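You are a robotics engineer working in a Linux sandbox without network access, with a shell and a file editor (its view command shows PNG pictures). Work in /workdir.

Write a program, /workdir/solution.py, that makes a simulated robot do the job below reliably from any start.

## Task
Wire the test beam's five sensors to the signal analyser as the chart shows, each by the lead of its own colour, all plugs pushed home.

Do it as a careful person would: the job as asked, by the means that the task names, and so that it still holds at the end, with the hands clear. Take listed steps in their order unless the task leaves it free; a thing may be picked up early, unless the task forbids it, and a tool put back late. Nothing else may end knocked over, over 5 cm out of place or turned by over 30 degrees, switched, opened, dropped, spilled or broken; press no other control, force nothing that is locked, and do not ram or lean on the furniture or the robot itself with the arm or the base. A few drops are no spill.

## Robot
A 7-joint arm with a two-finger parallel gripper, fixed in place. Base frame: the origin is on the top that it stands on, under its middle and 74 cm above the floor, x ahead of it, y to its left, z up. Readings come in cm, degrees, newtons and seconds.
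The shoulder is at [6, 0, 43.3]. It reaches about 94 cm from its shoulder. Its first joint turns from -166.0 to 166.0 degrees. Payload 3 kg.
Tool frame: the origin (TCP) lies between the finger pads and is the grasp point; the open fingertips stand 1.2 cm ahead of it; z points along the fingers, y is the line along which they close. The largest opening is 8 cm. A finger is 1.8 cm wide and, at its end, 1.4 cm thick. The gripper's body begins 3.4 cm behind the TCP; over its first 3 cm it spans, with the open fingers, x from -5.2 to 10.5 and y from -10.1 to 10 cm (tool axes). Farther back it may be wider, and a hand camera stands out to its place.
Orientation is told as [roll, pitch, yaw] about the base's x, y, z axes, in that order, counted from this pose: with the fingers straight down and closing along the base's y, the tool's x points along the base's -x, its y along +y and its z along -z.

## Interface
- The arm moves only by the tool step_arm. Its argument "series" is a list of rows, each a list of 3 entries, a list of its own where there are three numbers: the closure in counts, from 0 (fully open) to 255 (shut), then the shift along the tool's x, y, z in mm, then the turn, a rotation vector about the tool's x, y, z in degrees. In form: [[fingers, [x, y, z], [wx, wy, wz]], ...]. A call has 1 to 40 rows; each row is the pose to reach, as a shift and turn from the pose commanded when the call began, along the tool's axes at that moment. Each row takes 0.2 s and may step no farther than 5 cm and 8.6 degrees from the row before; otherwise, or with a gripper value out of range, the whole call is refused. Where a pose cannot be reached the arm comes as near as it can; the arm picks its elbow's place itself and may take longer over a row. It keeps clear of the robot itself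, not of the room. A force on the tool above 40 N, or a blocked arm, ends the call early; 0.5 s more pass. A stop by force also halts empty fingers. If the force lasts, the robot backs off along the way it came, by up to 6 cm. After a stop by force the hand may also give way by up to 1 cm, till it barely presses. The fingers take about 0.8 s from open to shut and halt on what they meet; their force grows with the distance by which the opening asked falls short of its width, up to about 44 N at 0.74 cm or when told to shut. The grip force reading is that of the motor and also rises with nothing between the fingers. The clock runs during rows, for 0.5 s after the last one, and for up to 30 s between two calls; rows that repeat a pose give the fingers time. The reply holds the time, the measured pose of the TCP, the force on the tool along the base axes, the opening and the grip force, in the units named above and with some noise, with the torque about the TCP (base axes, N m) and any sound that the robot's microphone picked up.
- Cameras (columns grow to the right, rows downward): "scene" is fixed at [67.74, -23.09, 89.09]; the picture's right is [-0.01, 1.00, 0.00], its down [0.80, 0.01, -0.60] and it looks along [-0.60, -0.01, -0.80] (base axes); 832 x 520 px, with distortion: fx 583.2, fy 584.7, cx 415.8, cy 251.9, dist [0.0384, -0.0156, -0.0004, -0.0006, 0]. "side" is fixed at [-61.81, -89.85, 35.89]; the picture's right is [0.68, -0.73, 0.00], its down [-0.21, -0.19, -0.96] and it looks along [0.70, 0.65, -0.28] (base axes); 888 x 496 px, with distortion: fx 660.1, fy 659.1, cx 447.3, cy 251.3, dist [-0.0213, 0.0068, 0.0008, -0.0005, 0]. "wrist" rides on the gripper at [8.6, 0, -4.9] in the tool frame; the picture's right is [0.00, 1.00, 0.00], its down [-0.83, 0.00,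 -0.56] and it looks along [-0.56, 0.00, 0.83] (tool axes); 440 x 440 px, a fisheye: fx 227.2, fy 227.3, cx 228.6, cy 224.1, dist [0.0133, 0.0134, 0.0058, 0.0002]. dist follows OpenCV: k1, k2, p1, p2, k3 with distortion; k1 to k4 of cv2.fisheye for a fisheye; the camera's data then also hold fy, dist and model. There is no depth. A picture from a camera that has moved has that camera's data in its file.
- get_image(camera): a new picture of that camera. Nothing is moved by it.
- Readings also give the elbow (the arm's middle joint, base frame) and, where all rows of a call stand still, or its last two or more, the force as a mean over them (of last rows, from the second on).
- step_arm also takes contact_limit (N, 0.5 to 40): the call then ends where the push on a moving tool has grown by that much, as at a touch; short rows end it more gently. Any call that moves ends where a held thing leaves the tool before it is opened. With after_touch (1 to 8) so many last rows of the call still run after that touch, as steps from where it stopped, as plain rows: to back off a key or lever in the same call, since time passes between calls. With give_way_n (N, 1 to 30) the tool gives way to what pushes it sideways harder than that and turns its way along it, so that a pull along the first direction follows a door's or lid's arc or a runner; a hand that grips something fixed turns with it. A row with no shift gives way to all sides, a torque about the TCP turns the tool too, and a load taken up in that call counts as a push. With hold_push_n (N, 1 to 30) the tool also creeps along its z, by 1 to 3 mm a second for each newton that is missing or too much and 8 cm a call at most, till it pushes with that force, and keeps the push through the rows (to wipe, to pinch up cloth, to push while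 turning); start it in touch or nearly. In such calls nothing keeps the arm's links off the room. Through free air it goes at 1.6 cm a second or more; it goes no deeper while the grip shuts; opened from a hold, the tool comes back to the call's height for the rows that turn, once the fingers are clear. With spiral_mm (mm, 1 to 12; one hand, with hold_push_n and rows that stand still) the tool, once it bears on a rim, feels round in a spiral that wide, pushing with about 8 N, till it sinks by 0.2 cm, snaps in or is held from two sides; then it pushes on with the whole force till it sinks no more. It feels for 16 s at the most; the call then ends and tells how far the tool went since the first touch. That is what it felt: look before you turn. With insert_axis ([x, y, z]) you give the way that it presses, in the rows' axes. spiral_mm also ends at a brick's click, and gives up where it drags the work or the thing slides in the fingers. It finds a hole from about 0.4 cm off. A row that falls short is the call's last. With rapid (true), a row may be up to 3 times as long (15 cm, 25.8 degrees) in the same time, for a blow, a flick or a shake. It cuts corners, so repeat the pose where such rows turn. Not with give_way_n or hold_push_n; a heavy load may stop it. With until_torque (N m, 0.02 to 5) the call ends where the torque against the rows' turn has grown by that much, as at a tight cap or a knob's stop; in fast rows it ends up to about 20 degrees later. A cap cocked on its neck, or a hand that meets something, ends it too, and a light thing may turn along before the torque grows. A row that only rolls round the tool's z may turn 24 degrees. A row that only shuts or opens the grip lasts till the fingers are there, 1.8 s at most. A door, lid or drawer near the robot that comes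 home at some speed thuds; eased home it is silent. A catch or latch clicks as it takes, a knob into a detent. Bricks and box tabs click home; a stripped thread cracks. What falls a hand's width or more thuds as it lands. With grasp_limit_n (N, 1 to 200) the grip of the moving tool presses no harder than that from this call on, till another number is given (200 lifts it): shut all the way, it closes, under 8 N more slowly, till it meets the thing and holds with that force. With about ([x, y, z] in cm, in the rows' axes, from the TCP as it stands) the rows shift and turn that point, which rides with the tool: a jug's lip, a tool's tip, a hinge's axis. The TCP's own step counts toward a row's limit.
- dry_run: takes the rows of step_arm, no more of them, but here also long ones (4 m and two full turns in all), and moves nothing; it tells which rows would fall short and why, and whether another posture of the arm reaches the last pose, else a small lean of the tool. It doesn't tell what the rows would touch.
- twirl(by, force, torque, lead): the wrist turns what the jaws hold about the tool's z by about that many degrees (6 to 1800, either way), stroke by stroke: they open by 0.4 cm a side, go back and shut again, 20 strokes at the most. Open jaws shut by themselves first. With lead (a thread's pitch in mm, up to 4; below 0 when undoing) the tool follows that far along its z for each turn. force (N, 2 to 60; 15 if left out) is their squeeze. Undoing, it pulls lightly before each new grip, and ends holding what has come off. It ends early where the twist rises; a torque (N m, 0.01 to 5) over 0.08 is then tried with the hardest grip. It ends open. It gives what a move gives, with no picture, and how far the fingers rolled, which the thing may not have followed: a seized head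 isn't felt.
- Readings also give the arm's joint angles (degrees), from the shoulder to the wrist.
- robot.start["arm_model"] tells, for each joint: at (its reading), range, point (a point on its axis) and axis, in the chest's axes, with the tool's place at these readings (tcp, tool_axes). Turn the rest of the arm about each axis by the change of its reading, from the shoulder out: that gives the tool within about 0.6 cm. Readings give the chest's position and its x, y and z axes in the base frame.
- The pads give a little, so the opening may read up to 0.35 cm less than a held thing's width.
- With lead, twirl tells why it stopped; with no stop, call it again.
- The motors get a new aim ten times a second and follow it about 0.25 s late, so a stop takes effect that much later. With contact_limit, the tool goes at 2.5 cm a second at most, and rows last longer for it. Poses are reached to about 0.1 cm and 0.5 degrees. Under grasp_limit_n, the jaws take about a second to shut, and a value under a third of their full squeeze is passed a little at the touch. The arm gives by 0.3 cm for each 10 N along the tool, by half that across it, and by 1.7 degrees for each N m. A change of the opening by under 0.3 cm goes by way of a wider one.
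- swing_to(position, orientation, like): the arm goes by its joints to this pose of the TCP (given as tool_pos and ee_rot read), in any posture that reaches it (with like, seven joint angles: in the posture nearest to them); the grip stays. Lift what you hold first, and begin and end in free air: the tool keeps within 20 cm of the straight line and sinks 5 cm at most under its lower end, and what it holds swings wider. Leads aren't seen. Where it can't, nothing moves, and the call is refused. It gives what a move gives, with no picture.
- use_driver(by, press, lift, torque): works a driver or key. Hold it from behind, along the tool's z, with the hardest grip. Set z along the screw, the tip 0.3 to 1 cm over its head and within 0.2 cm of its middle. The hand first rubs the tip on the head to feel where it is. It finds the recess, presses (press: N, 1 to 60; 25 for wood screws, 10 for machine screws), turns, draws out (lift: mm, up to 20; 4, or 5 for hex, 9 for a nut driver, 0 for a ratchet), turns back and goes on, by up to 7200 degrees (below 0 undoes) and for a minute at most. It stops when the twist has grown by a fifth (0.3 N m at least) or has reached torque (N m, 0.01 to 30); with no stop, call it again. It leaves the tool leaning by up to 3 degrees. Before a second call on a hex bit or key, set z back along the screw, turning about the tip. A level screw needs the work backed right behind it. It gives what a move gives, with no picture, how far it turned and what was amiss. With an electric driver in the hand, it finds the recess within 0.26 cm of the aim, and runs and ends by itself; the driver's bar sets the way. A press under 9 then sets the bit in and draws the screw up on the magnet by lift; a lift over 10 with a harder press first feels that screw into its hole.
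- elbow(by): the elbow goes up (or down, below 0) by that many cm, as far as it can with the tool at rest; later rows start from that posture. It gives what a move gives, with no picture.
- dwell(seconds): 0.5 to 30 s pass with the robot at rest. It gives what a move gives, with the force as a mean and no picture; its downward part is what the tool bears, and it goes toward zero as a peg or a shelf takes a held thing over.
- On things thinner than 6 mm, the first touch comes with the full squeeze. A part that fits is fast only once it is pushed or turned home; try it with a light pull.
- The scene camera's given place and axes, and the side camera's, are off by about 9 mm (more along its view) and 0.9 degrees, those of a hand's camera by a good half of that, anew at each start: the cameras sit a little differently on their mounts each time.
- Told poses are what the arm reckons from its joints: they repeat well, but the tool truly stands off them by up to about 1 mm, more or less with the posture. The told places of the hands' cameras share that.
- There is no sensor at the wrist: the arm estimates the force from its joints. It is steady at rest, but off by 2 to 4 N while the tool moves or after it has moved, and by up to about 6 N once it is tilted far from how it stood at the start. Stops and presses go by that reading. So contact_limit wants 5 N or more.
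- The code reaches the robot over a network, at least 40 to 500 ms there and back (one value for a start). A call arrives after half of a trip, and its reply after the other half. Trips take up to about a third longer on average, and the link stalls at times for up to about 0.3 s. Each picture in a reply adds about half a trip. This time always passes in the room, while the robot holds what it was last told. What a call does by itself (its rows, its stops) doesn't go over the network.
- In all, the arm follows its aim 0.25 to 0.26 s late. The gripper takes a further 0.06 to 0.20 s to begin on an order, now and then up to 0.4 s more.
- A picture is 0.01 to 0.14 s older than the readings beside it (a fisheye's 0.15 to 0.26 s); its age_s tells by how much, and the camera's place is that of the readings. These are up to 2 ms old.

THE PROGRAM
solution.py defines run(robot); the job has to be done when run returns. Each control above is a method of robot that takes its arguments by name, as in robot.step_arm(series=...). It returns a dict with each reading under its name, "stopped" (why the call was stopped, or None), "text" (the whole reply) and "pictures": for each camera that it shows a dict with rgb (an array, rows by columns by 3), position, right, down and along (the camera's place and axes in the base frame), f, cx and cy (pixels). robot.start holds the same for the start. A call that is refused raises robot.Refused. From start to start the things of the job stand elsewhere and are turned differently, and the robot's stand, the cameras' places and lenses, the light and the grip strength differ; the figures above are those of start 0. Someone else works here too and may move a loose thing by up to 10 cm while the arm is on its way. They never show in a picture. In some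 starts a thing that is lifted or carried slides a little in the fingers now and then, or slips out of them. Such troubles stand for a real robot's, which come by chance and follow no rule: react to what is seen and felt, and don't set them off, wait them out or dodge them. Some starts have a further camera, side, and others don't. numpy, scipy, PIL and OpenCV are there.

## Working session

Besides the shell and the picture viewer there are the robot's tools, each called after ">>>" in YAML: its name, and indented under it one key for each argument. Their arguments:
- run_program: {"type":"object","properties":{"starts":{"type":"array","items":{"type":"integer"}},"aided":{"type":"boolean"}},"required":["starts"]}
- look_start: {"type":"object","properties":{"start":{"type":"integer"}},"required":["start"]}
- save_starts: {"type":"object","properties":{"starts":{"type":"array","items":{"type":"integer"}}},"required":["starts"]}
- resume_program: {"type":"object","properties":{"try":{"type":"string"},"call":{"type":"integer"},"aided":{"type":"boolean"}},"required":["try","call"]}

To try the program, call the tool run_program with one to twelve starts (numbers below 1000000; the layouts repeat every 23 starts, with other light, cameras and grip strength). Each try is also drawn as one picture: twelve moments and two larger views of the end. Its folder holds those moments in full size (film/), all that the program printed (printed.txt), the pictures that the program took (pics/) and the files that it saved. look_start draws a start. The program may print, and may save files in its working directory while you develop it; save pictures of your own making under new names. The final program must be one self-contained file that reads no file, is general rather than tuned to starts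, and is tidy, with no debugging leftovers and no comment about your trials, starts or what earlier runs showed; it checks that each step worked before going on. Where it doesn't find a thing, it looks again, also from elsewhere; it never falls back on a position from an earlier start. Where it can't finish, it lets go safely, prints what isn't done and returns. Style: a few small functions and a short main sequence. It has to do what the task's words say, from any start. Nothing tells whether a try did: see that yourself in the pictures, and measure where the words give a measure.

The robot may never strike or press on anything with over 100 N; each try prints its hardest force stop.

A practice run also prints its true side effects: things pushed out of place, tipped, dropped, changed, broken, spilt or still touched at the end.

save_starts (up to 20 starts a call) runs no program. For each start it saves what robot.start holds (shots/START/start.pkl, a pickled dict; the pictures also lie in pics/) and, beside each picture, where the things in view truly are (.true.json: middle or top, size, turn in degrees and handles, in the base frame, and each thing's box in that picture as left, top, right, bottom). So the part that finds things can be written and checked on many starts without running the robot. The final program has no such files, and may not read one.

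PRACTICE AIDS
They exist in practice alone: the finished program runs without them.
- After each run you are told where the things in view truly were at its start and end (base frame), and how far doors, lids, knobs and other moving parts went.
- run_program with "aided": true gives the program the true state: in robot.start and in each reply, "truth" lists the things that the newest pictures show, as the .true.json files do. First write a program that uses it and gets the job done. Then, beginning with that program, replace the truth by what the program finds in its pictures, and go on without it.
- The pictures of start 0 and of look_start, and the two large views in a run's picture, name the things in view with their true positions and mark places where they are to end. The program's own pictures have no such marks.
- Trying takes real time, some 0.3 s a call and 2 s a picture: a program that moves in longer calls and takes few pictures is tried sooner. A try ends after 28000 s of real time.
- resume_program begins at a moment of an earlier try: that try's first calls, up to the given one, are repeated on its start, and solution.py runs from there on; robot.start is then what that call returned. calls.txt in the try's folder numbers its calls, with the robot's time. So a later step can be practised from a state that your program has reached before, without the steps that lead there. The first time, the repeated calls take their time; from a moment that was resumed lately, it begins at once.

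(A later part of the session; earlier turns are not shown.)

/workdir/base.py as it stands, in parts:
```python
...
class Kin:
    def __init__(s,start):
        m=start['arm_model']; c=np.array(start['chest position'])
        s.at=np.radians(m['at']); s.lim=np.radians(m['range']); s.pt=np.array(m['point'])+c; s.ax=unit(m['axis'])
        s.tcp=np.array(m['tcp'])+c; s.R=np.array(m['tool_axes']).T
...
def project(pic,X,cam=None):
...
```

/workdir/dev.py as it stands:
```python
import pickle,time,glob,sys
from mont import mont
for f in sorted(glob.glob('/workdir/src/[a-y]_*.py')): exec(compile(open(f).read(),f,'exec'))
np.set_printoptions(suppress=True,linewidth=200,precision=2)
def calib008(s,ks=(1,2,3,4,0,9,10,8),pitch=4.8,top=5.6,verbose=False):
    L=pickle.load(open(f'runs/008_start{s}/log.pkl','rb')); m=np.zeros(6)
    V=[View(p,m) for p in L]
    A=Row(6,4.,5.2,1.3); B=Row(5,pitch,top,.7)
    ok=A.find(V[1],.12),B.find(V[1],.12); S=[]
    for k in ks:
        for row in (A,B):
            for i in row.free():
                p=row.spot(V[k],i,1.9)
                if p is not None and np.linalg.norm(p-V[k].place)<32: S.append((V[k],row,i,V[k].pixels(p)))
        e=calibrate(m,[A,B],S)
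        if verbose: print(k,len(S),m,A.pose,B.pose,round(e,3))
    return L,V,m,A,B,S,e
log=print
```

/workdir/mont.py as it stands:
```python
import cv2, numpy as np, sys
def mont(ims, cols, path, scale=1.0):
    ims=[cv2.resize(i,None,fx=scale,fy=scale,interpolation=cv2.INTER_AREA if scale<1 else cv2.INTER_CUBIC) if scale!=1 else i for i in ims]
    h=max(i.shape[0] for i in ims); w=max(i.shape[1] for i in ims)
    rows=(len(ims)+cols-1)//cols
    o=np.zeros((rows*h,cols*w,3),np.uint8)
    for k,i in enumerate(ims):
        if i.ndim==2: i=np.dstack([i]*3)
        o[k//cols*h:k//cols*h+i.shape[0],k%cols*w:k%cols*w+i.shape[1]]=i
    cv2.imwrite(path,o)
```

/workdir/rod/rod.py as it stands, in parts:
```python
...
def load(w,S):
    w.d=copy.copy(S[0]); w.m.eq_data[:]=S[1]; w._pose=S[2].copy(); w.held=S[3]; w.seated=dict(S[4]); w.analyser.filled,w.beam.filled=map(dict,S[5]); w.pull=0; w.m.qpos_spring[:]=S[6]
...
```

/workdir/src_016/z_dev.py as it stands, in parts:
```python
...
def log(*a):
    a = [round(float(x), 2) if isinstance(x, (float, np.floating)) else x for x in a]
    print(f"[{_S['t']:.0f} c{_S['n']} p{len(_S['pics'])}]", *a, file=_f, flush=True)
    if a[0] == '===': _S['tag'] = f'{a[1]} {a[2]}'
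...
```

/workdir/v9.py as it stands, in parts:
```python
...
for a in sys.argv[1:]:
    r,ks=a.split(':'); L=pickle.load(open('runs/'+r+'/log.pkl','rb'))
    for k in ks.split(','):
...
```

View /workdir/v/b.png

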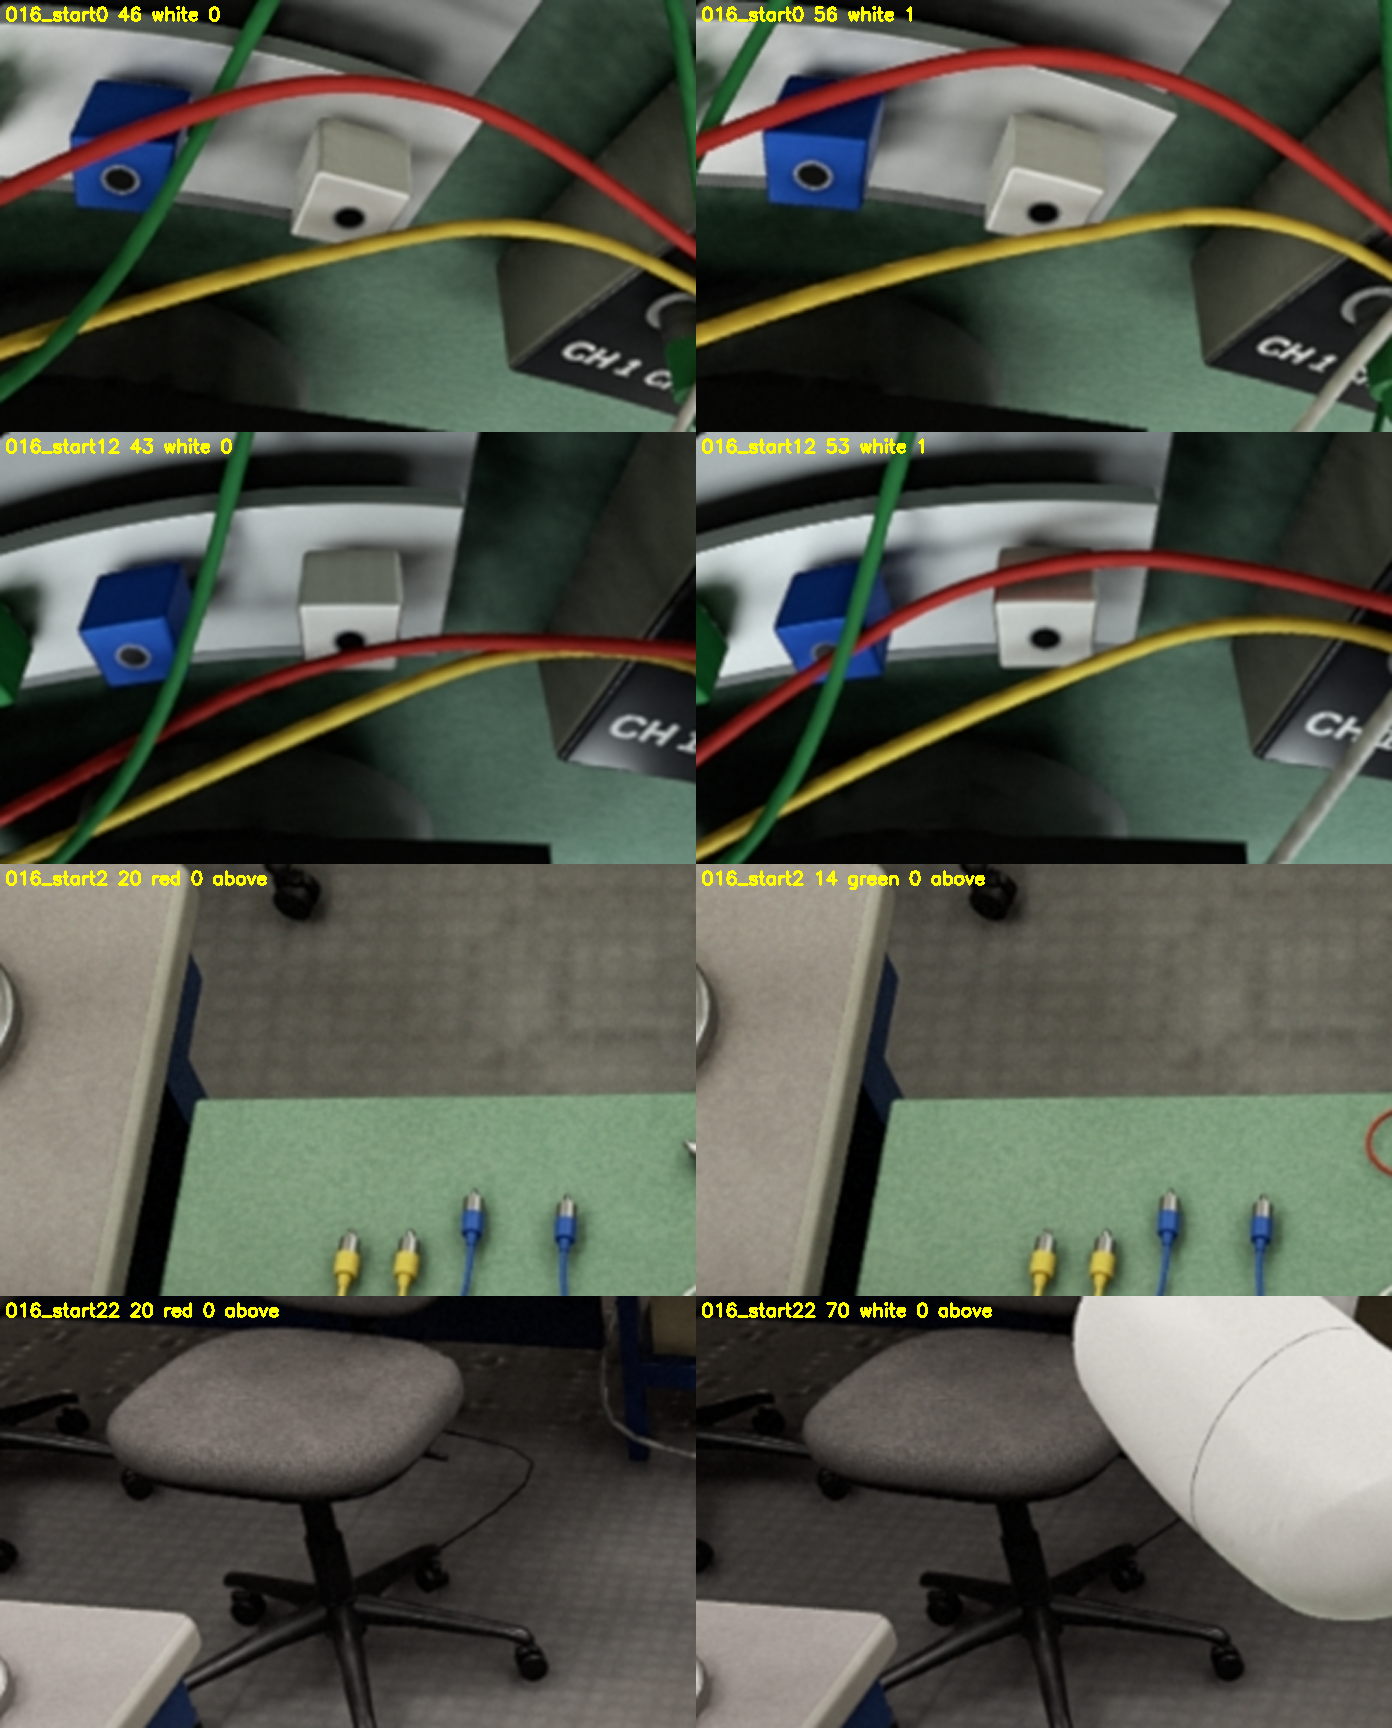

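```bash
cd /workdir && grep -E "MOVED|OUT" runs/016_*/log.txt | cut -c1-200; cat base.py | head -40; cat > v10.py <<'E'
# close zoom on the beam's end: v10.py z run:k,k
import pickle,sys,cv2,numpy as np
from mont import mont
from base import project
I=[]; z=float(sys.argv[1])
for a in sys.argv[2:]:
    r,ks=a.split(':'); L=pickle.load(open('runs/'+r+'/log.pkl','rb'))
    for k in ks.split(','):
        p=L[int(k)]
        x,y=np.meshgrid(np.arange(14,33,.05),np.arange(-30,17,.05),indexing='ij'); P=np.dstack([x,y,0*x+z])
        i=cv2.remap(p['rgb'][...,::-1],project(p,P).astype(np.float32),None,cv2.INTER_CUBIC); cv2.putText(i,r+' '+p['tag']+str(np.round(p['position'])),(5,20),0,.6,(0,255,255),2); I.append(i)
mont(I,2,'v/b.png')
E
python v10.py 5.6 016_start0:35,36,43,46 016_start12:35,40 016_start22:58,-1
```

```text
runs/016_start2/log.txt:[236 c93 p19] MOVED [ 22.63 -25.71   5.27 -88.67] [ 22.48 -21.76   5.27 -88.66]
runs/016_start2/log.txt:[333 c135 p28] MOVED [ 22.48 -21.76   5.27 -88.66] [ 22.51 -25.81   5.27 -88.54]
runs/016_start2/log.txt:[572 c239 p51] MOVED [ 22.51 -25.81   5.27 -88.54] [ 22.51 -21.73   5.27 -88.55]
runs/016_start2/log.txt:[577 c242 p52] OUT 5 2
runs/016_start2/log.txt:[740 c313 p62] MOVED [ 22.51 -21.73   5.27 -88.55] [ 22.5  -25.79   5.27 -88.67]
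runs/016_start2/log.txt:[799 c337 p67] MOVED [ 22.5  -25.79   5.27 -88.67] [ 22.4  -21.82   5.27 -88.47]
runs/016_start22/log.txt:[217 c91 p19] MOVED [ 23.27 -24.52   5.29 -88.83] [ 23.21 -20.53   5.29 -88.78]
runs/016_start22/log.txt:[354 c156 p33] MOVED [ 23.21 -20.53   5.29 -88.78] [ 23.23 -24.54   5.29 -88.82]
runs/016_start22/log.txt:[446 c198 p43] MOVED [ 23.23 -24.54   5.29 -88.82] [ 23.18 -20.47   5.29 -88.67]
runs/016_start22/log.txt:[482 c214 p48] MOVED [ 23.18 -20.47   5.29 -88.67] [ 23.23 -24.56   5.29 -88.82]
import numpy as np, cv2, pickle, time
from scipy.spatial.transform import Rotation as Rot
DOWN=np.diag([-1.,1.,-1.])
UP=np.array([0,0,1.])
def unit(v):
    v=np.asarray(v,float); return v/np.linalg.norm(v,axis=-1,keepdims=True)
def rot(v): return cv2.Rodrigues(np.asarray(v,float))[0]
def rotvec(R): return Rot.from_matrix(R).as_rotvec()
def pose_of(r):
    return np.array(r['tool_pos'],float), Rot.from_euler('xyz',r['ee_rot'],degrees=True).as_matrix()@DOWN
def euler_of(R): return Rot.from_matrix(R@DOWN).as_euler('xyz',degrees=True)
def frame(az,tilt):
    """tool x heads to azimuth az (deg); tilt>0 raises the camera side (fingers point towards az)."""
    a,t=np.radians([az,tilt]); h=np.array([np.cos(a),np.sin(a),0])
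    z=np.sin(t)*h-np.cos(t)*UP; x=np.cos(t)*h+np.sin(t)*UP
    return np.column_stack([x,np.cross(z,x),z])
class Kin:
    def __init__(s,start):
        m=start['arm_model']; c=np.array(start['chest position'])
        s.at=np.radians(m['at']); s.lim=np.radians(m['range']); s.pt=np.array(m['point'])+c; s.ax=unit(m['axis'])
        s.tcp=np.array(m['tcp'])+c; s.R=np.array(m['tool_axes']).T
    def fk(s,q):
        R=np.eye(3); t=np.zeros(3); P=[];A=[]
        for i in range(7):
            P.append(R@s.pt[i]+t); A.append(R@s.ax[i])
            Ri=rot(s.ax[i]*(q[i]-s.at[i]))
            t=t+R@(s.pt[i]-Ri@s.pt[i]); R=R@Ri
        return R@s.tcp+t,R@s.R,np.array(P),np.array(A)
    def ik(s,p,R,q,n=100):
        q=np.array(q,float)
        for _ in range(n):
            p0,R0,P,A=s.fk(q)
            e=np.r_[p-p0,30*rotvec(R@R0.T)]
            if np.linalg.norm(e)<.02: return q,True
            J=np.vstack([np.cross(A,p0-P).T,30*A.T])
            free=np.ones(7)
            for _ in range(3):
                Jf=J*free
                dq=Jf.T@np.linalg.solve(Jf@Jf.T+1*np.eye(6),e)
                hit=((q<=s.lim[:,0])&(dq<0))|((q>=s.lim[:,1])&(dq>0))
```

View /workdir/v/b.png

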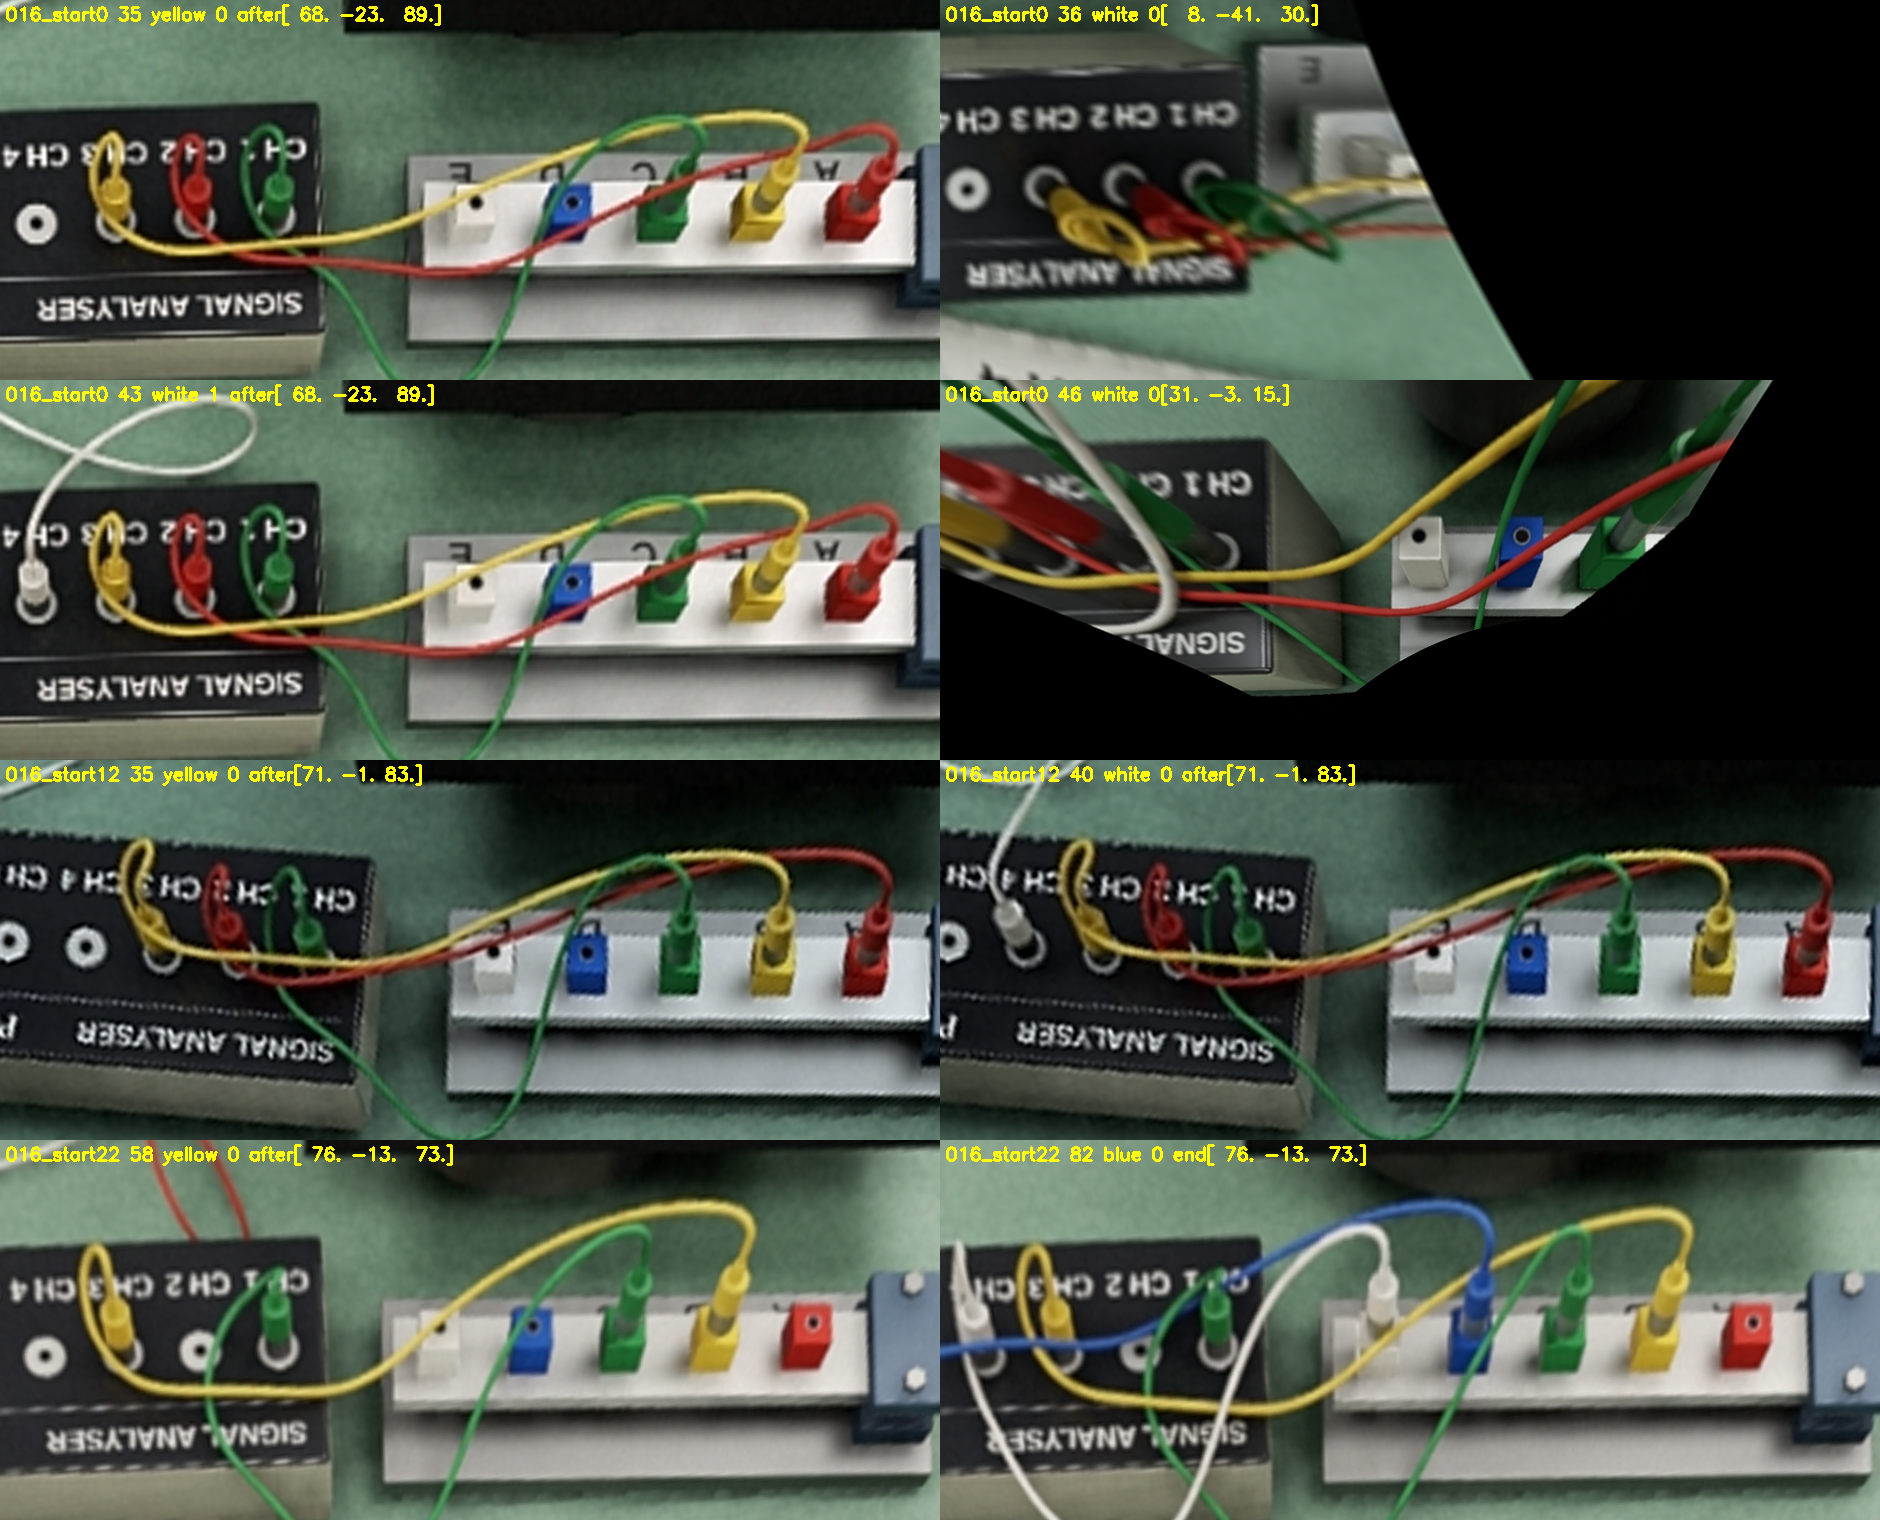

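```bash
cd /workdir && python - <<'E'
import pickle,glob
for r in sorted(glob.glob('runs/01[234]_*')):
    L=pickle.load(open(r+'/log.pkl','rb'))
    print(r,[p['tag'].replace(' after','') for p in L if p['cam']=='scene' and ('after' in p['tag'] or 'end' in p['tag'])])
E
ls rod; grep -n "def \|^[A-Z_]* =" src_014/h_job.py | head -60
```

```text
runs/012_start0 []
runs/012_start12 []
runs/012_start19 []
runs/012_start2 []
runs/013_start0 ['10 yellow 0', '15 yellow 0', '18 blue 0', '21 blue 1', '24 blue 2', '27 blue 3', '30 blue 4', '33 blue 5', '37 blue 6', '42 red 0', '47 red 0', '52 white 0', '57 white 0', '62 green 0', '67 green 0', '72 green 0 end']
runs/013_start12 ['10 yellow 0', '13 yellow 0', '18 yellow 1', '21 blue 0', '26 blue 1', '31 blue 1', '36 red 0', '41 red 0', '46 white 0', '51 white 0', '56 green 0', '61 green 0', '66 green 0 end']
runs/013_start19 ['10 yellow 0', '15 yellow 0', '18 blue 0', '21 blue 1', '24 blue 2', '26 blue 3', '28 blue 4', '33 blue 5', '38 blue 5', '43 red 0', '48 red 0', '53 white 0', '58 white 0', '63 green 0', '68 green 0', '73 green 0 end']
runs/013_start2 ['10 yellow 0', '15 yellow 0', '18 blue 0', '21 blue 1', '24 blue 2', '27 blue 3', '30 blue 4', '33 blue 5', '36 blue 6', '41 red 0', '46 red 0', '51 white 0', '56 white 0', '59 green 0', '62 green 1', '65 green 2', '68 green 3', '71 green 4', '74 green 5', '77 green 6', '82 green 6 end']
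runs/014_start0 ['10 yellow 0', '16 yellow 0', '22 yellow 0', '27 blue 0', '33 blue 0', '38 red 0', '44 red 0', '49 white 0', '55 white 0', '58 white 1', '61 white 2', '65 white 3', '70 white 4', '73 white 5', '76 white 6', '81 green 0', '86 green 1', '89 green 2', '92 green 3', '93 green 4', '94 green 5', '95 green 6']
runs/014_start12 ['10 yellow 0', '16 yellow 0', '21 blue 0', '27 blue 0', '33 blue 0', '38 red 0', '44 red 0', '47 white 0', '50 white 1', '51 white 2', '54 white 3', '55 white 4', '58 white 5', '61 white 6', '66 green 0', '68 green 0', '70 green 1', '72 green 2', '76 green 3', '80 green 3', '84 green 3', '88 green 3', '92 green 3', '96 green 3', '100 green 3', '104 green 3', '108 green 3', '112 green 3', '116 green 3', '120 green 3', '124 green 3', '128 green 3', '132 green 3', '136 green 3', '140 green 3', '144 green 3', '146 green 3', '149 green 4', '150 green 5', '151 green 6']
runs/014_start2 ['10 yellow 0', '16 yellow 0', '21 blue 0', '27 blue 0', '32 red 0', '38 red 0', '41 white 0', '44 white 1', '47 white 2', '50 white 3', '53 white 4', '56 white 5', '59 white 6', '61 green 0', '63 green 1', '67 green 2', '70 green 3', '73 green 4', '76 green 5', '80 green 6', '85 green 6 end']
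runs/014_start22 ['10 yellow 0', '16 yellow 0', '21 blue 0', '27 blue 0', '32 red 0', '35 red 0', '41 red 1', '46 white 0', '49 white 0', '55 white 1', '58 white 2', '62 white 3', '66 white 3', '70 white 3', '74 white 3', '78 white 3', '82 white 3', '88 white 3', '92 white 3', '96 white 3', '100 white 3', '104 white 3', '109 white 3', '115 white 3', '120 white 4', '126 white 4', '129 green 0', '134 green 1', '136 green 1', '139 green 2', '143 green 3', '144 green 4', '145 green 5', '146 green 6']
c1.py
c10.py
c11.py
c12.out
c12.py
c2.py
c3.py
c4.pkl
c4.py
c5.py
c6.py
c7.py
c8.py
c9.py
ctx0.pkl
ctx1.pkl
ctx2.pkl
ctx3.pkl
rod.py
5:TILT = 45
6:OPENING = 2.1
7:GRIP_POINT = -.65
8:SAFE_HEIGHT = 18
10:SLANTED = [(yaw, TILT, 0) for yaw in (0, 10, -10, 20, -20)]
11:UPRIGHT = [(flip + yaw, tilt, roll) for roll, yaw, tilt, flip in
15:def opening(yaw):
19:def grasp_pose(plug, yaw=0, tilt=TILT, roll=0):
28:def over(grasp):
32:def at_height(pose, height):
36:def grasp_room(grasp, boxes):
42:def finger_room(bench, view, plug, style):
57:def grasp_options(bench, colour, styles):
73:def flatten(bench, plug, style):
85:def pick_up(bench, colour, plug, style):
113:def free_spot(bench, colour):
117:    def cost(spot):
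128:def lay_down(bench, colour):
140:HANGING_HEIGHT = 52
142:LANDING = [(-7, 48, -15), (-4, 43, -15), (5, 40, -20), (12, 35, -30)]
145:def outward_at(place, tilt=TILT - 90):
150:def lay_out(bench, colour, above):
165:def swing_over(bench, colour, above):
179:def come_back(arm):
190:PIN_AHEAD = 2.3 - GRIP_POINT + .21
191:PIN_DEPTH = .95
194:def plugging_pose(socket, azimuth, drop):
199:def plugging_azimuth(bench, row, index):
203:    def merit(azimuth):
214:def push_home(arm, touch):
227:def beside(seat):
232:def plug_in(bench, colour, row, index, drop, bring):
251:def pull_out(bench, row, index):
267:PATIENCE = 7
270:def plug_next_end(bench, colour, failures):
286:def free_hand(bench, colour):
300:def connect(bench, colour):
313:def run(robot):
324:ORDER = ['yellow', 'blue', 'red', 'white', 'green']
```

```bash
cd /workdir && sed -i 's/np.arange(14,33,.05),np.arange(-30,17,.05)/np.arange(6,34,.075),np.arange(-44,20,.075)/' v10.py && python v10.py 5.6 013_start0:47,72 013_start12:41,66 013_start19:48,73 014_start0:44 014_start2:38 ; sed -n 165,178p src_014/h_job.py; cat rod/rod.py
```

```text
def swing_over(bench, colour, above):
    """Takes the second plug high over the first, so that the slack comes down on the side away from the robot."""
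    arm, boxes = bench.arm, bench.boxes()
    first, = (row.socket(index) for row, index in bench.ends(colour) if index in row.filled)
    midway = (first[1] + above[1]) / 2 - SOUTH
    outside = (hand_pose([x, midway, LOW], 310, TILT - 90) for x in range(40, 0, -1))
    low = next(pose for pose in outside if hand_clearance(pose, boxes) > 2.5)
    log('low', low)
    arm.move(np.r_[.7 * arm.place[:2] + .3 * first[:2], 28, arm.pose[3], 20, 0], outward_at(first + [-6, -9, 38]), ease=3)
    arm.move(hand_pose([40, midway, 38], 310, TILT - 90), low, step=2, ease=4)
    snap(bench, 'low')
    arm.move(above, step=2, ease=4)


# my own rough model of the leads, for comparing ways to carry them (cm outside, m inside)
import sys; sys.path.insert(0,'/workdir')
from dev import *
import mujoco
from scipy.interpolate import CubicSpline
log=lambda *a:None
snap=lambda *a:None
BGR={'red':(40,40,220),'yellow':(0,200,220),'green':(40,150,40),'blue':(220,90,30),'white':(150,150,150)}
def teardrop(n):
    h=np.array([(0,2),(3,2.1),(7,2.85),(11,3.55),(14.5,3.8),(17.5,3.3),(19.6,1.9),(20.5,0)])
    P=np.vstack([h,h[-2::-1]*[1,-1]]); s=np.r_[0,np.cumsum(np.linalg.norm(np.diff(P,axis=0),axis=1))]
    c=CubicSpline(s,P,bc_type=((1,[1,0]),(1,[-1,0])))(np.linspace(0,s[-1],600)); s=np.r_[0,np.cumsum(np.linalg.norm(np.diff(c,axis=0),axis=1))]
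    u=np.linspace(0,s[-1],n+1); return np.column_stack([np.interp(u,s,c[:,0]),np.interp(u,s,c[:,1])])
def S(v,k=.01): return ' '.join(f'{x*k:.6g}' for x in np.ravel(v))
def Q(R): q=Rotation.from_matrix(R).as_quat(); return np.r_[q[3],q[:3]]
def lead_xml(c,mid,az,z,P):
    n=P['n']; T=teardrop(n); l=np.linalg.norm(T[1]-T[0]); w=P['rho']*9.81; EI=w*(P['Lg']/100)**3; k=EI/(l/100)
    # body frames: x along the cable. plug 0 (root) has its pin along -x; its twin lies to -y, i.e. on the left as seen along the pin
    R=turn([0,0,az+180]); p0=np.r_[mid,z]+R@[0,2,0]
    def plug(sg): return (f'<geom type="capsule" fromto="{S([sg*-.55,0,0,sg*.8,0,0])}" size="0.007" mass="{P["m"]*.9}" condim="6" friction="{P["mu"]} .0005 {P["roll"]}" contype="1" conaffinity="1"/>'
        f'<geom type="capsule" fromto="{S([sg*-2.1,0,0,sg*-1,0,0])}" size="0.002" mass="{P["m"]*.1}" contype="1" conaffinity="1"/>')
    x=f'<body name="{c}0" pos="{S(p0)}" quat="{S(Q(R),1)}"><freejoint/>'+plug(1)
    ang=np.r_[0,np.degrees(np.unwrap(np.arctan2(*np.diff(T,axis=0).T[::-1]))),-180]; d=k*P['damp']
    Jf=lambda g:''.join(f'<joint axis="{a}" stiffness="{g*k*f:.4g}" damping="{g*d*f:.4g}" armature="{P["arm"]*g}"/>' for a,f in (('1 0 0',P['tw']),('0 1 0',1),('0 0 1',1)))
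    for i in range(n):
        x+=f'<body name="{c}s{i}" pos="{S([2.1 if i==0 else l,0,0])}" euler="0 0 {ang[i+1]-ang[i]}">{Jf(P['g'] if i==0 else 1)}<geom type="capsule" fromto="{S([0,0,0,l,0,0])}" size="0.002" mass="{P["rho"]*l/100}" contype="3" conaffinity="3" friction="{P["mu"]}"/>'
    x+=f'<body name="{c}s{n}" pos="{S([l,0,0])}" euler="0 0 {ang[-1]-ang[-2]}">{Jf(P['g'])}<inertial pos="0 0 0" mass="1e-5" diaginertia="1e-10 1e-10 1e-10"/><body name="{c}1" pos="0.021 0 0" euler="0 0 180">'+plug(1)
    return x+'</body>'*(n+3)
PAR=dict(n=26,rho=.016,Lg=7.5,m=.005,tw=.67,mu=.8,roll=.0001,damp=.05,g=8,y=35,arm=1e-7)
LAY={'red':((-6.8,-19),90),'green':((0,-19),90),'white':((7,-19),90),'blue':((-1,-53),180),'yellow':((-3.6,-61),180)}
CH={'red':1,'yellow':2,'green':0,'blue':5,'white':3}; SN={'red':0,'yellow':1,'green':2,'blue':3,'white':4}
class World(Arm):
    def __init__(s,colours,ana=(22.5,-25.3,-90),dy=0,lay={},**P):
        P={**PAR,**P}; s.P=P; s.colours=colours
        s.analyser,s.beam=Row(6,4.,5.2,1.3),Row(5,4.8,5.6,.7); s.analyser.pose=np.array([ana[0],ana[1]+dy,5.2,ana[2]]); s.beam.pose=np.array([22.5,3.3+dy,5.6,-90])
        def B(n,m,h,e=(0,0,0),t=1): return f'<geom name="{n}" type="box" pos="{S(m)}" size="{S(h)}" quat="{S(Q(turn([0,0,e[2]])@turn([0,e[1],0])),1)}" contype="{t}" conaffinity="{t}" friction="{P["mu"]}"/>'
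        s.solids=[('table',[40,-10,-5],[51,66,5],0),('ana',[ana[0],ana[1]+dy,2.6],[12.5,6,2.6],ana[2]),('beam',[22.5,6+dy,3.2],[1.6,15,.4],0),('base',[22.5,6+dy,.5],[4.5,16,.5],0),
            ('plate',[-1.75,3.4,8.5],[16.75,17.1,1.5],0),('ped',[0,0,3.5],[9.5,9.5,3.5],0),('col',[2,0,25],[10,8,15],0)]+[(f'sn{i}',s.beam.socket(i)-[0,0,1],[1,1,1],0) for i in range(5)]
        G=''.join(B(n,m,h,(0,0,y),2 if n.startswith('sn') else 1) for n,m,h,y in s.solids)+B('chart',[37+7.5+.4,-20,13],[15,20,.5],(0,-60,0))
        H=B('hb',[0,0,-6.4],[2,10,3],t=2)+B('hc',[8.6,0,-6.2],[2,1.3,1.6],t=2)+B('hx',[-3.5,0,-6],[1.7,1.5,1.8],t=2)+B('f0',[0,1.75,-1.1],[.9,.7,2.3],t=2)+B('f1',[0,-1.75,-1.1],[.9,.7,2.3],t=2)
        L=''.join(lead_xml(c,np.add({**LAY,**lay}[c][0],[0,dy]),{**LAY,**lay}[c][1],.72+.45*i*(c in lay),P) for i,c in enumerate(colours))
        E=''.join(f'<weld name="{c}{i}{k}" body1="{b}" body2="{c}{i}" active="false" solref=".005 1" solimp=".9999 .9999 .001" torquescale="1"/>' for c in colours for i in (0,1) for k,b in (('h','hand'),('w','world')))
        s.m=mujoco.MjModel.from_xml_string(f'<mujoco><option timestep="0.002" integrator="implicitfast" jacobian="sparse" cone="pyramidal"/><size memory="64M"/><default><geom solref=".008 1"/></default><worldbody>{G}<body name="hand" mocap="true">{H}</body>{L}</worldbody><equality>{E}</equality></mujoco>')
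        s.d=mujoco.MjData(s.m); s.bend=s.m.jnt_qposadr[s.m.jnt_type==3].reshape(-1,3)[:,1:]; s._pose=hand_pose([14,-41,28],180,20); s.film=[]; s.held=None; s.pull=0; s.seated={}
        s.channels,s.sensors,s.arm=CH,SN,s; s.put(s._pose); s.wait(.5)
    pose=property(lambda s:s._pose.copy()); place=property(lambda s:s._pose[:3].copy()); reply={'joint angles':[0]*6+[-70]}
    def put(s,p): s._pose=p; s.d.mocap_pos[0]=p[:3]/100; s.d.mocap_quat[0]=Q(hand_axes(p))
    def set(s):
        e=s.d.qpos[s.bend]-s.m.qpos_spring[s.bend]; n=np.linalg.norm(e,axis=1,keepdims=True)+1e-9
        s.m.qpos_spring[s.bend]+=.3*e*np.maximum(1-np.radians(s.P['y'])/n,0)
    def wait(s,t): mujoco.mj_step(s.m,s.d,int(t/.002))
    def move(s,*poses,step=3.5,ease=1):
        for st in s.way(poses,step,ease):
            a=unwound(s._pose); qa,qb=Q(hand_axes(a)),Q(hand_axes(st)); qb*=np.sign(qa@qb)
            for u in np.arange(1,26)/25:
                s.d.mocap_pos[0]=(a[:3]+u*(st[:3]-a[:3]))/100; s.d.mocap_quat[0]=unit(qa+u*(qb-qa)); mujoco.mj_step(s.m,s.d,4)
                if u*25%5<.01: s.set()
            s._pose=st
            if s.held and s.seated.get(s.held[0]):
                e=s.m.equality(f'{s.held[0]}{s.held[1]}h').id; f=s.d.efc_force[:s.d.ne][s.d.efc_id[:s.d.ne]==e][:3]; s.pull=max(s.pull,np.linalg.norm(f))
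        s.wait(.3)
    def plug(s,c,i):
        b=s.d.body(f'{c}{i}'); R=b.xmat.reshape(3,3); return b.xpos*100,-R[:,0],R[:,1]*(1 if i else -1)   # place, pin, twin
    def flat(s,c,i): p,a,_=s.plug(c,i); return np.r_[p[:2],azimuth_of(a)]
    def side(s,c,i): p,a,t=s.plug(c,i); return np.degrees(np.arctan2(t@np.cross(UP,a),t[2]))   # +90 twin left, -90 right
    def weld(s,name,p,R):
        e=s.m.equality(name); e.data[:3]=0; e.data[3:6]=p/100; e.data[6:10]=Q(R); s.d.eq_active[e.id]=1
    def ideal(s,c,i,pin):
        R=s.d.body(f'{c}{i}').xmat.reshape(3,3); return Rotation.align_vectors([pin],[-R[:,0]])[0].as_matrix()@R
    def ghost(s,on):
        for n in ('hb','hc','hx','f0','f1'): g=s.m.geom(n); g.contype[0]=g.conaffinity[0]=0 if on else 2
    def pick(s,c,i,yaw=0):
        f=s.flat(c,i); g=grasp_pose(f,yaw); s.put(over(g)); s.move(g); H=hand_axes(g); pin=heading(g[3])
        s.weld(f'{c}{i}h',(np.r_[f[:2],.7]-g[:3])@H,H.T@s.ideal(c,i,pin)); s.held=c,i; s.wait(.2); s.move(over(g)); return PLUG_RADIUS-g[2]
    def seat(s,row,k,az):
        c,i=s.held; t=plugging_pose(row.socket(k),az,-.85); s.move(shifted(t,1.6*UP),ease=3); s.move(shifted(t,-PIN_DEPTH*UP),step=.8)
        s.weld(f'{c}{i}w',row.socket(k)+1.33*UP,s.ideal(c,i,-UP)); s.d.eq_active[s.m.equality(f'{c}{i}h').id]=0; s.held=None; s.seated[c]=1; row.filled[k]=c
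        s.move(beside(s.pose))
    def ends(s,c): return [(s.analyser,CH[c]),(s.beam,SN[c])]
    def line(s,c): return np.array([s.d.body(f'{c}s{i}').xpos*100 for i in range(s.P['n']+1)])
    def gap(s,c):
        L=s.line(c); return distance(np.vstack([L,(L[1:]+L[:-1])/2]),OWN_STAND).min()-.2
    def stats(s,c): L=s.line(c); return f'{c} centre {L.mean(0).round(1)} top {L[:,2].max():.1f} x {L[:,0].min():.1f}..{L[:,0].max():.1f} gap {s.gap(c):.1f}'
    def shot(s,tag='',k=4.2):
        im=np.full((int(k*(56+30)),int(k*92),3),245,np.uint8)
        top=lambda p:(int(k*(p[1]+70)),int(k*(p[0]+14))); sd=lambda p:(int(k*(p[1]+70)),int(k*(85-p[2]*.9)))
        for n,m,h,y in s.solids[1:]:
            c=np.array([[a,b,1] for a,b in((-1,-1),(1,-1),(1,1),(-1,1))])*h@turn([0,0,y]).T+m; cv2.polylines(im,[np.array([top(p) for p in c])],True,(90,90,90))
            if n in('ana','plate','beam'): cv2.rectangle(im,sd([0,c[:,1].min(),m[2]-h[2]]),sd([0,c[:,1].max(),m[2]+h[2]]),(180,180,180))
        for f in top,sd:
            for c in s.colours:
                cv2.polylines(im,[np.array([f(p) for p in s.line(c)])],False,BGR[c],2,cv2.LINE_AA)
                for i in 0,1: p,a,_=s.plug(c,i); cv2.line(im,f(p-2*a),f(p+1.3*a),BGR[c],5); cv2.line(im,f(p),f(p+2.3*a),(0,0,0),2)
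        cv2.putText(im,tag,(73,14),0,.45,(0,0,0),1); cv2.rectangle(im,(0,0),im.shape[1::-1],(0,0,0)); s.film.append(im); return im
def above_of(row,k,az): return shifted(plugging_pose(row.socket(k),az,-.85),8.5*UP-1.5*heading(az))
def lay(w,spot,above):
    start=unwound(w.pose); middle=np.clip(start[:2]-14*heading(start[3])[:2],[-4,-60],[10,-33])
    w.move(hand_pose([*middle,HANGING_HEIGHT],min(start[3],280),min(start[4],20)),step=2.5,ease=6)
    ways=[outward_at(np.r_[spot[:2],h]-past*heading(spot[2]),t) for past,h,t in LANDING]; ways=[shifted(p,3.5*heading(p[3])) for p in ways]
    w.move(at_height(ways[0],HANGING_HEIGHT-2),step=2,ease=6); w.wait(.5); w.move(*ways[1:],step=1.5,ease=4); w.move(at_height(above,26),above,step=2,ease=4)
def carry13(w,above):
    w.move(at_height(w.pose,13),hand_pose([11,-40,16],290,-20),ease=3); w.move(hand_pose([20,-22,21],340,-45),at_height(above,20),above,step=2.5,ease=3)
from multiprocessing import Pool
import copy
def vary(k):
    r=np.random.default_rng(k)
    return dict(Lg=r.uniform(7.5,9),y=r.uniform(22,36),tw=r.uniform(.6,1.1),m=r.uniform(.003,.009),mu=r.uniform(.5,1),roll=10**r.uniform(-4.5,-3.3),ana=(r.uniform(22,23.4),r.uniform(-26.5,-24),-90+r.normal()*5))
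def first_end(w,c,sd,spot,az=None):
    i=0 if w.side(c,0)*sd>0 else 1; az=az or w.analyser.pose[3]+450
    w.pick(c,i); lay(w,np.array(spot,float),above_of(w.analyser,CH[c],az)); w.seat(w.analyser,CH[c],az); come_back(w); return 1-i
def save(w): return copy.copy(w.d),w.m.eq_data.copy(),w._pose.copy(),w.held,dict(w.seated),[dict(r.filled) for r in (w.analyser,w.beam)],w.m.qpos_spring.copy()
def load(w,S):
    w.d=copy.copy(S[0]); w.m.eq_data[:]=S[1]; w._pose=S[2].copy(); w.held=S[3]; w.seated=dict(S[4]); w.analyser.filled,w.beam.filled=map(dict,S[5]); w.pull=0; w.m.qpos_spring[:]=S[6]
def H(x,y,z,az,t=-45,r=0): return hand_pose([x,y,z],az,t,r)
SPOT={'green':(0,-38,222),'white':(3,-48,228),'red':(2,-44,230),'yellow':(2,-46,228),'blue':(-2,-54,218)}
def dense(L): return np.vstack([L[:-1]+(L[1:]-L[:-1])*u for u in (0,.25,.5,.75)])
def cover_of(w,p,skip=()):
    P=np.vstack([dense(w.line(c)) for c in w.colours if c not in skip]); P=P[(P[:,2]>p[2]-.1)&(P[:,2]<p[2]+2.2)]
    return np.linalg.norm(P[:,:2]-p[:2],axis=1).min(initial=9)
_seat=World.seat
def seat(s,row,k,az):
    c,i=s.held; t=plugging_pose(row.socket(k),az,-.85); s.move(shifted(t,1.6*UP),ease=3); s.move(shifted(t,.1*UP),step=.8); s.cover=cover_of(s,row.socket(k)); s.move(shifted(t,-PIN_DEPTH*UP),step=.6)
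    s.weld(f'{c}{i}w',row.socket(k)+1.33*UP,s.ideal(c,i,-UP)); s.d.eq_active[s.m.equality(f'{c}{i}h').id]=0; s.held=None; s.seated[c]=1; row.filled[k]=c
    s.move(beside(s.pose))
World.seat=seat
def dump(w,f): S=save(w); pickle.dump(((w.d.qpos.copy(),w.d.qvel.copy(),w.d.eq_active.copy(),w.d.mocap_pos.copy(),w.d.mocap_quat.copy()),)+S[1:],open(f,'wb'))
def undump(w,f):
    S=pickle.load(open(f,'rb')); w.d.qpos[:],w.d.qvel[:],w.d.eq_active[:],w.d.mocap_pos[:],w.d.mocap_quat[:]=S[0]; load(w,(w.d,)+S[1:]); mujoco.mj_forward(w.m,w.d)
ALL=['yellow','blue','red','white','green']
def trim(im): return im[:,70:][[*range(0,16),*range(50,215),*range(280,361)]]
def grow(w,c,P):
    n=World((w.colours if w else [])+[c],**P)
    if w:
        n.d.qpos[:w.m.nq]=w.d.qpos; n.m.qpos_spring[:w.m.nq]=w.m.qpos_spring; n.m.eq_data[:w.m.neq]=w.m.eq_data; n.d.eq_active[:w.m.neq]=w.d.eq_active; n.d.qvel[:]=0; n.d.qacc_warmstart[:]=0
        n.seated=dict(w.seated); n.film=w.film; n.analyser.filled=dict(w.analyser.filled); n.beam.filled=dict(w.beam.filled); mujoco.mj_forward(n.m,n.d)
    return n
def seat_side(s,row,k,az):
    c,i=s.held; t=plugging_pose(row.socket(k),az,-.85); s.cover0=cover_of(s,row.socket(k)); e=heading(az)
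    s.move(shifted(t,2.2*e+.3*UP),ease=3); s.move(shifted(t,-.9*e+.25*UP),shifted(t,.2*UP),step=.6); s.cover=cover_of(s,row.socket(k)); s.move(shifted(t,-PIN_DEPTH*UP),step=.6)
    s.weld(f'{c}{i}w',row.socket(k)+1.33*UP,s.ideal(c,i,-UP)); s.d.eq_active[s.m.equality(f'{c}{i}h').id]=0; s.held=None; s.seated[c]=1; row.filled[k]=c
    s.move(beside(s.pose))
def coil(A,ab,snug=0,side=3,S=18,E=9,z=18,a=(245,255,290),t=(20,10,-25),N=9,E3=7,back=None):
    P=[H(A[0]-11,A[1]-S-4,z-2,240,25),H(A[0]+E-2,A[1]-S,z,a[0],t[0]),H(A[0]+E,A[1]-4,z,a[1],t[1]),H(A[0]+E3,A[1]+N,z,a[2],t[2])]
    if A[1]+snug>ab[1]+1: P+=[H(ab[0]+side,A[1]+snug,ab[2],min(ab[3],350))]
    if back is not None: P+=[shifted(ab,back)]
    return P+[ab]
def near(w,c,p):
    P=dense(dense(w.line(c))); P=P[(P[:,2]>p[2]-.1)&(P[:,2]<p[2]+1.4)]; return np.linalg.norm(P[:,:2]-p[:2],axis=1).min(initial=9)
```

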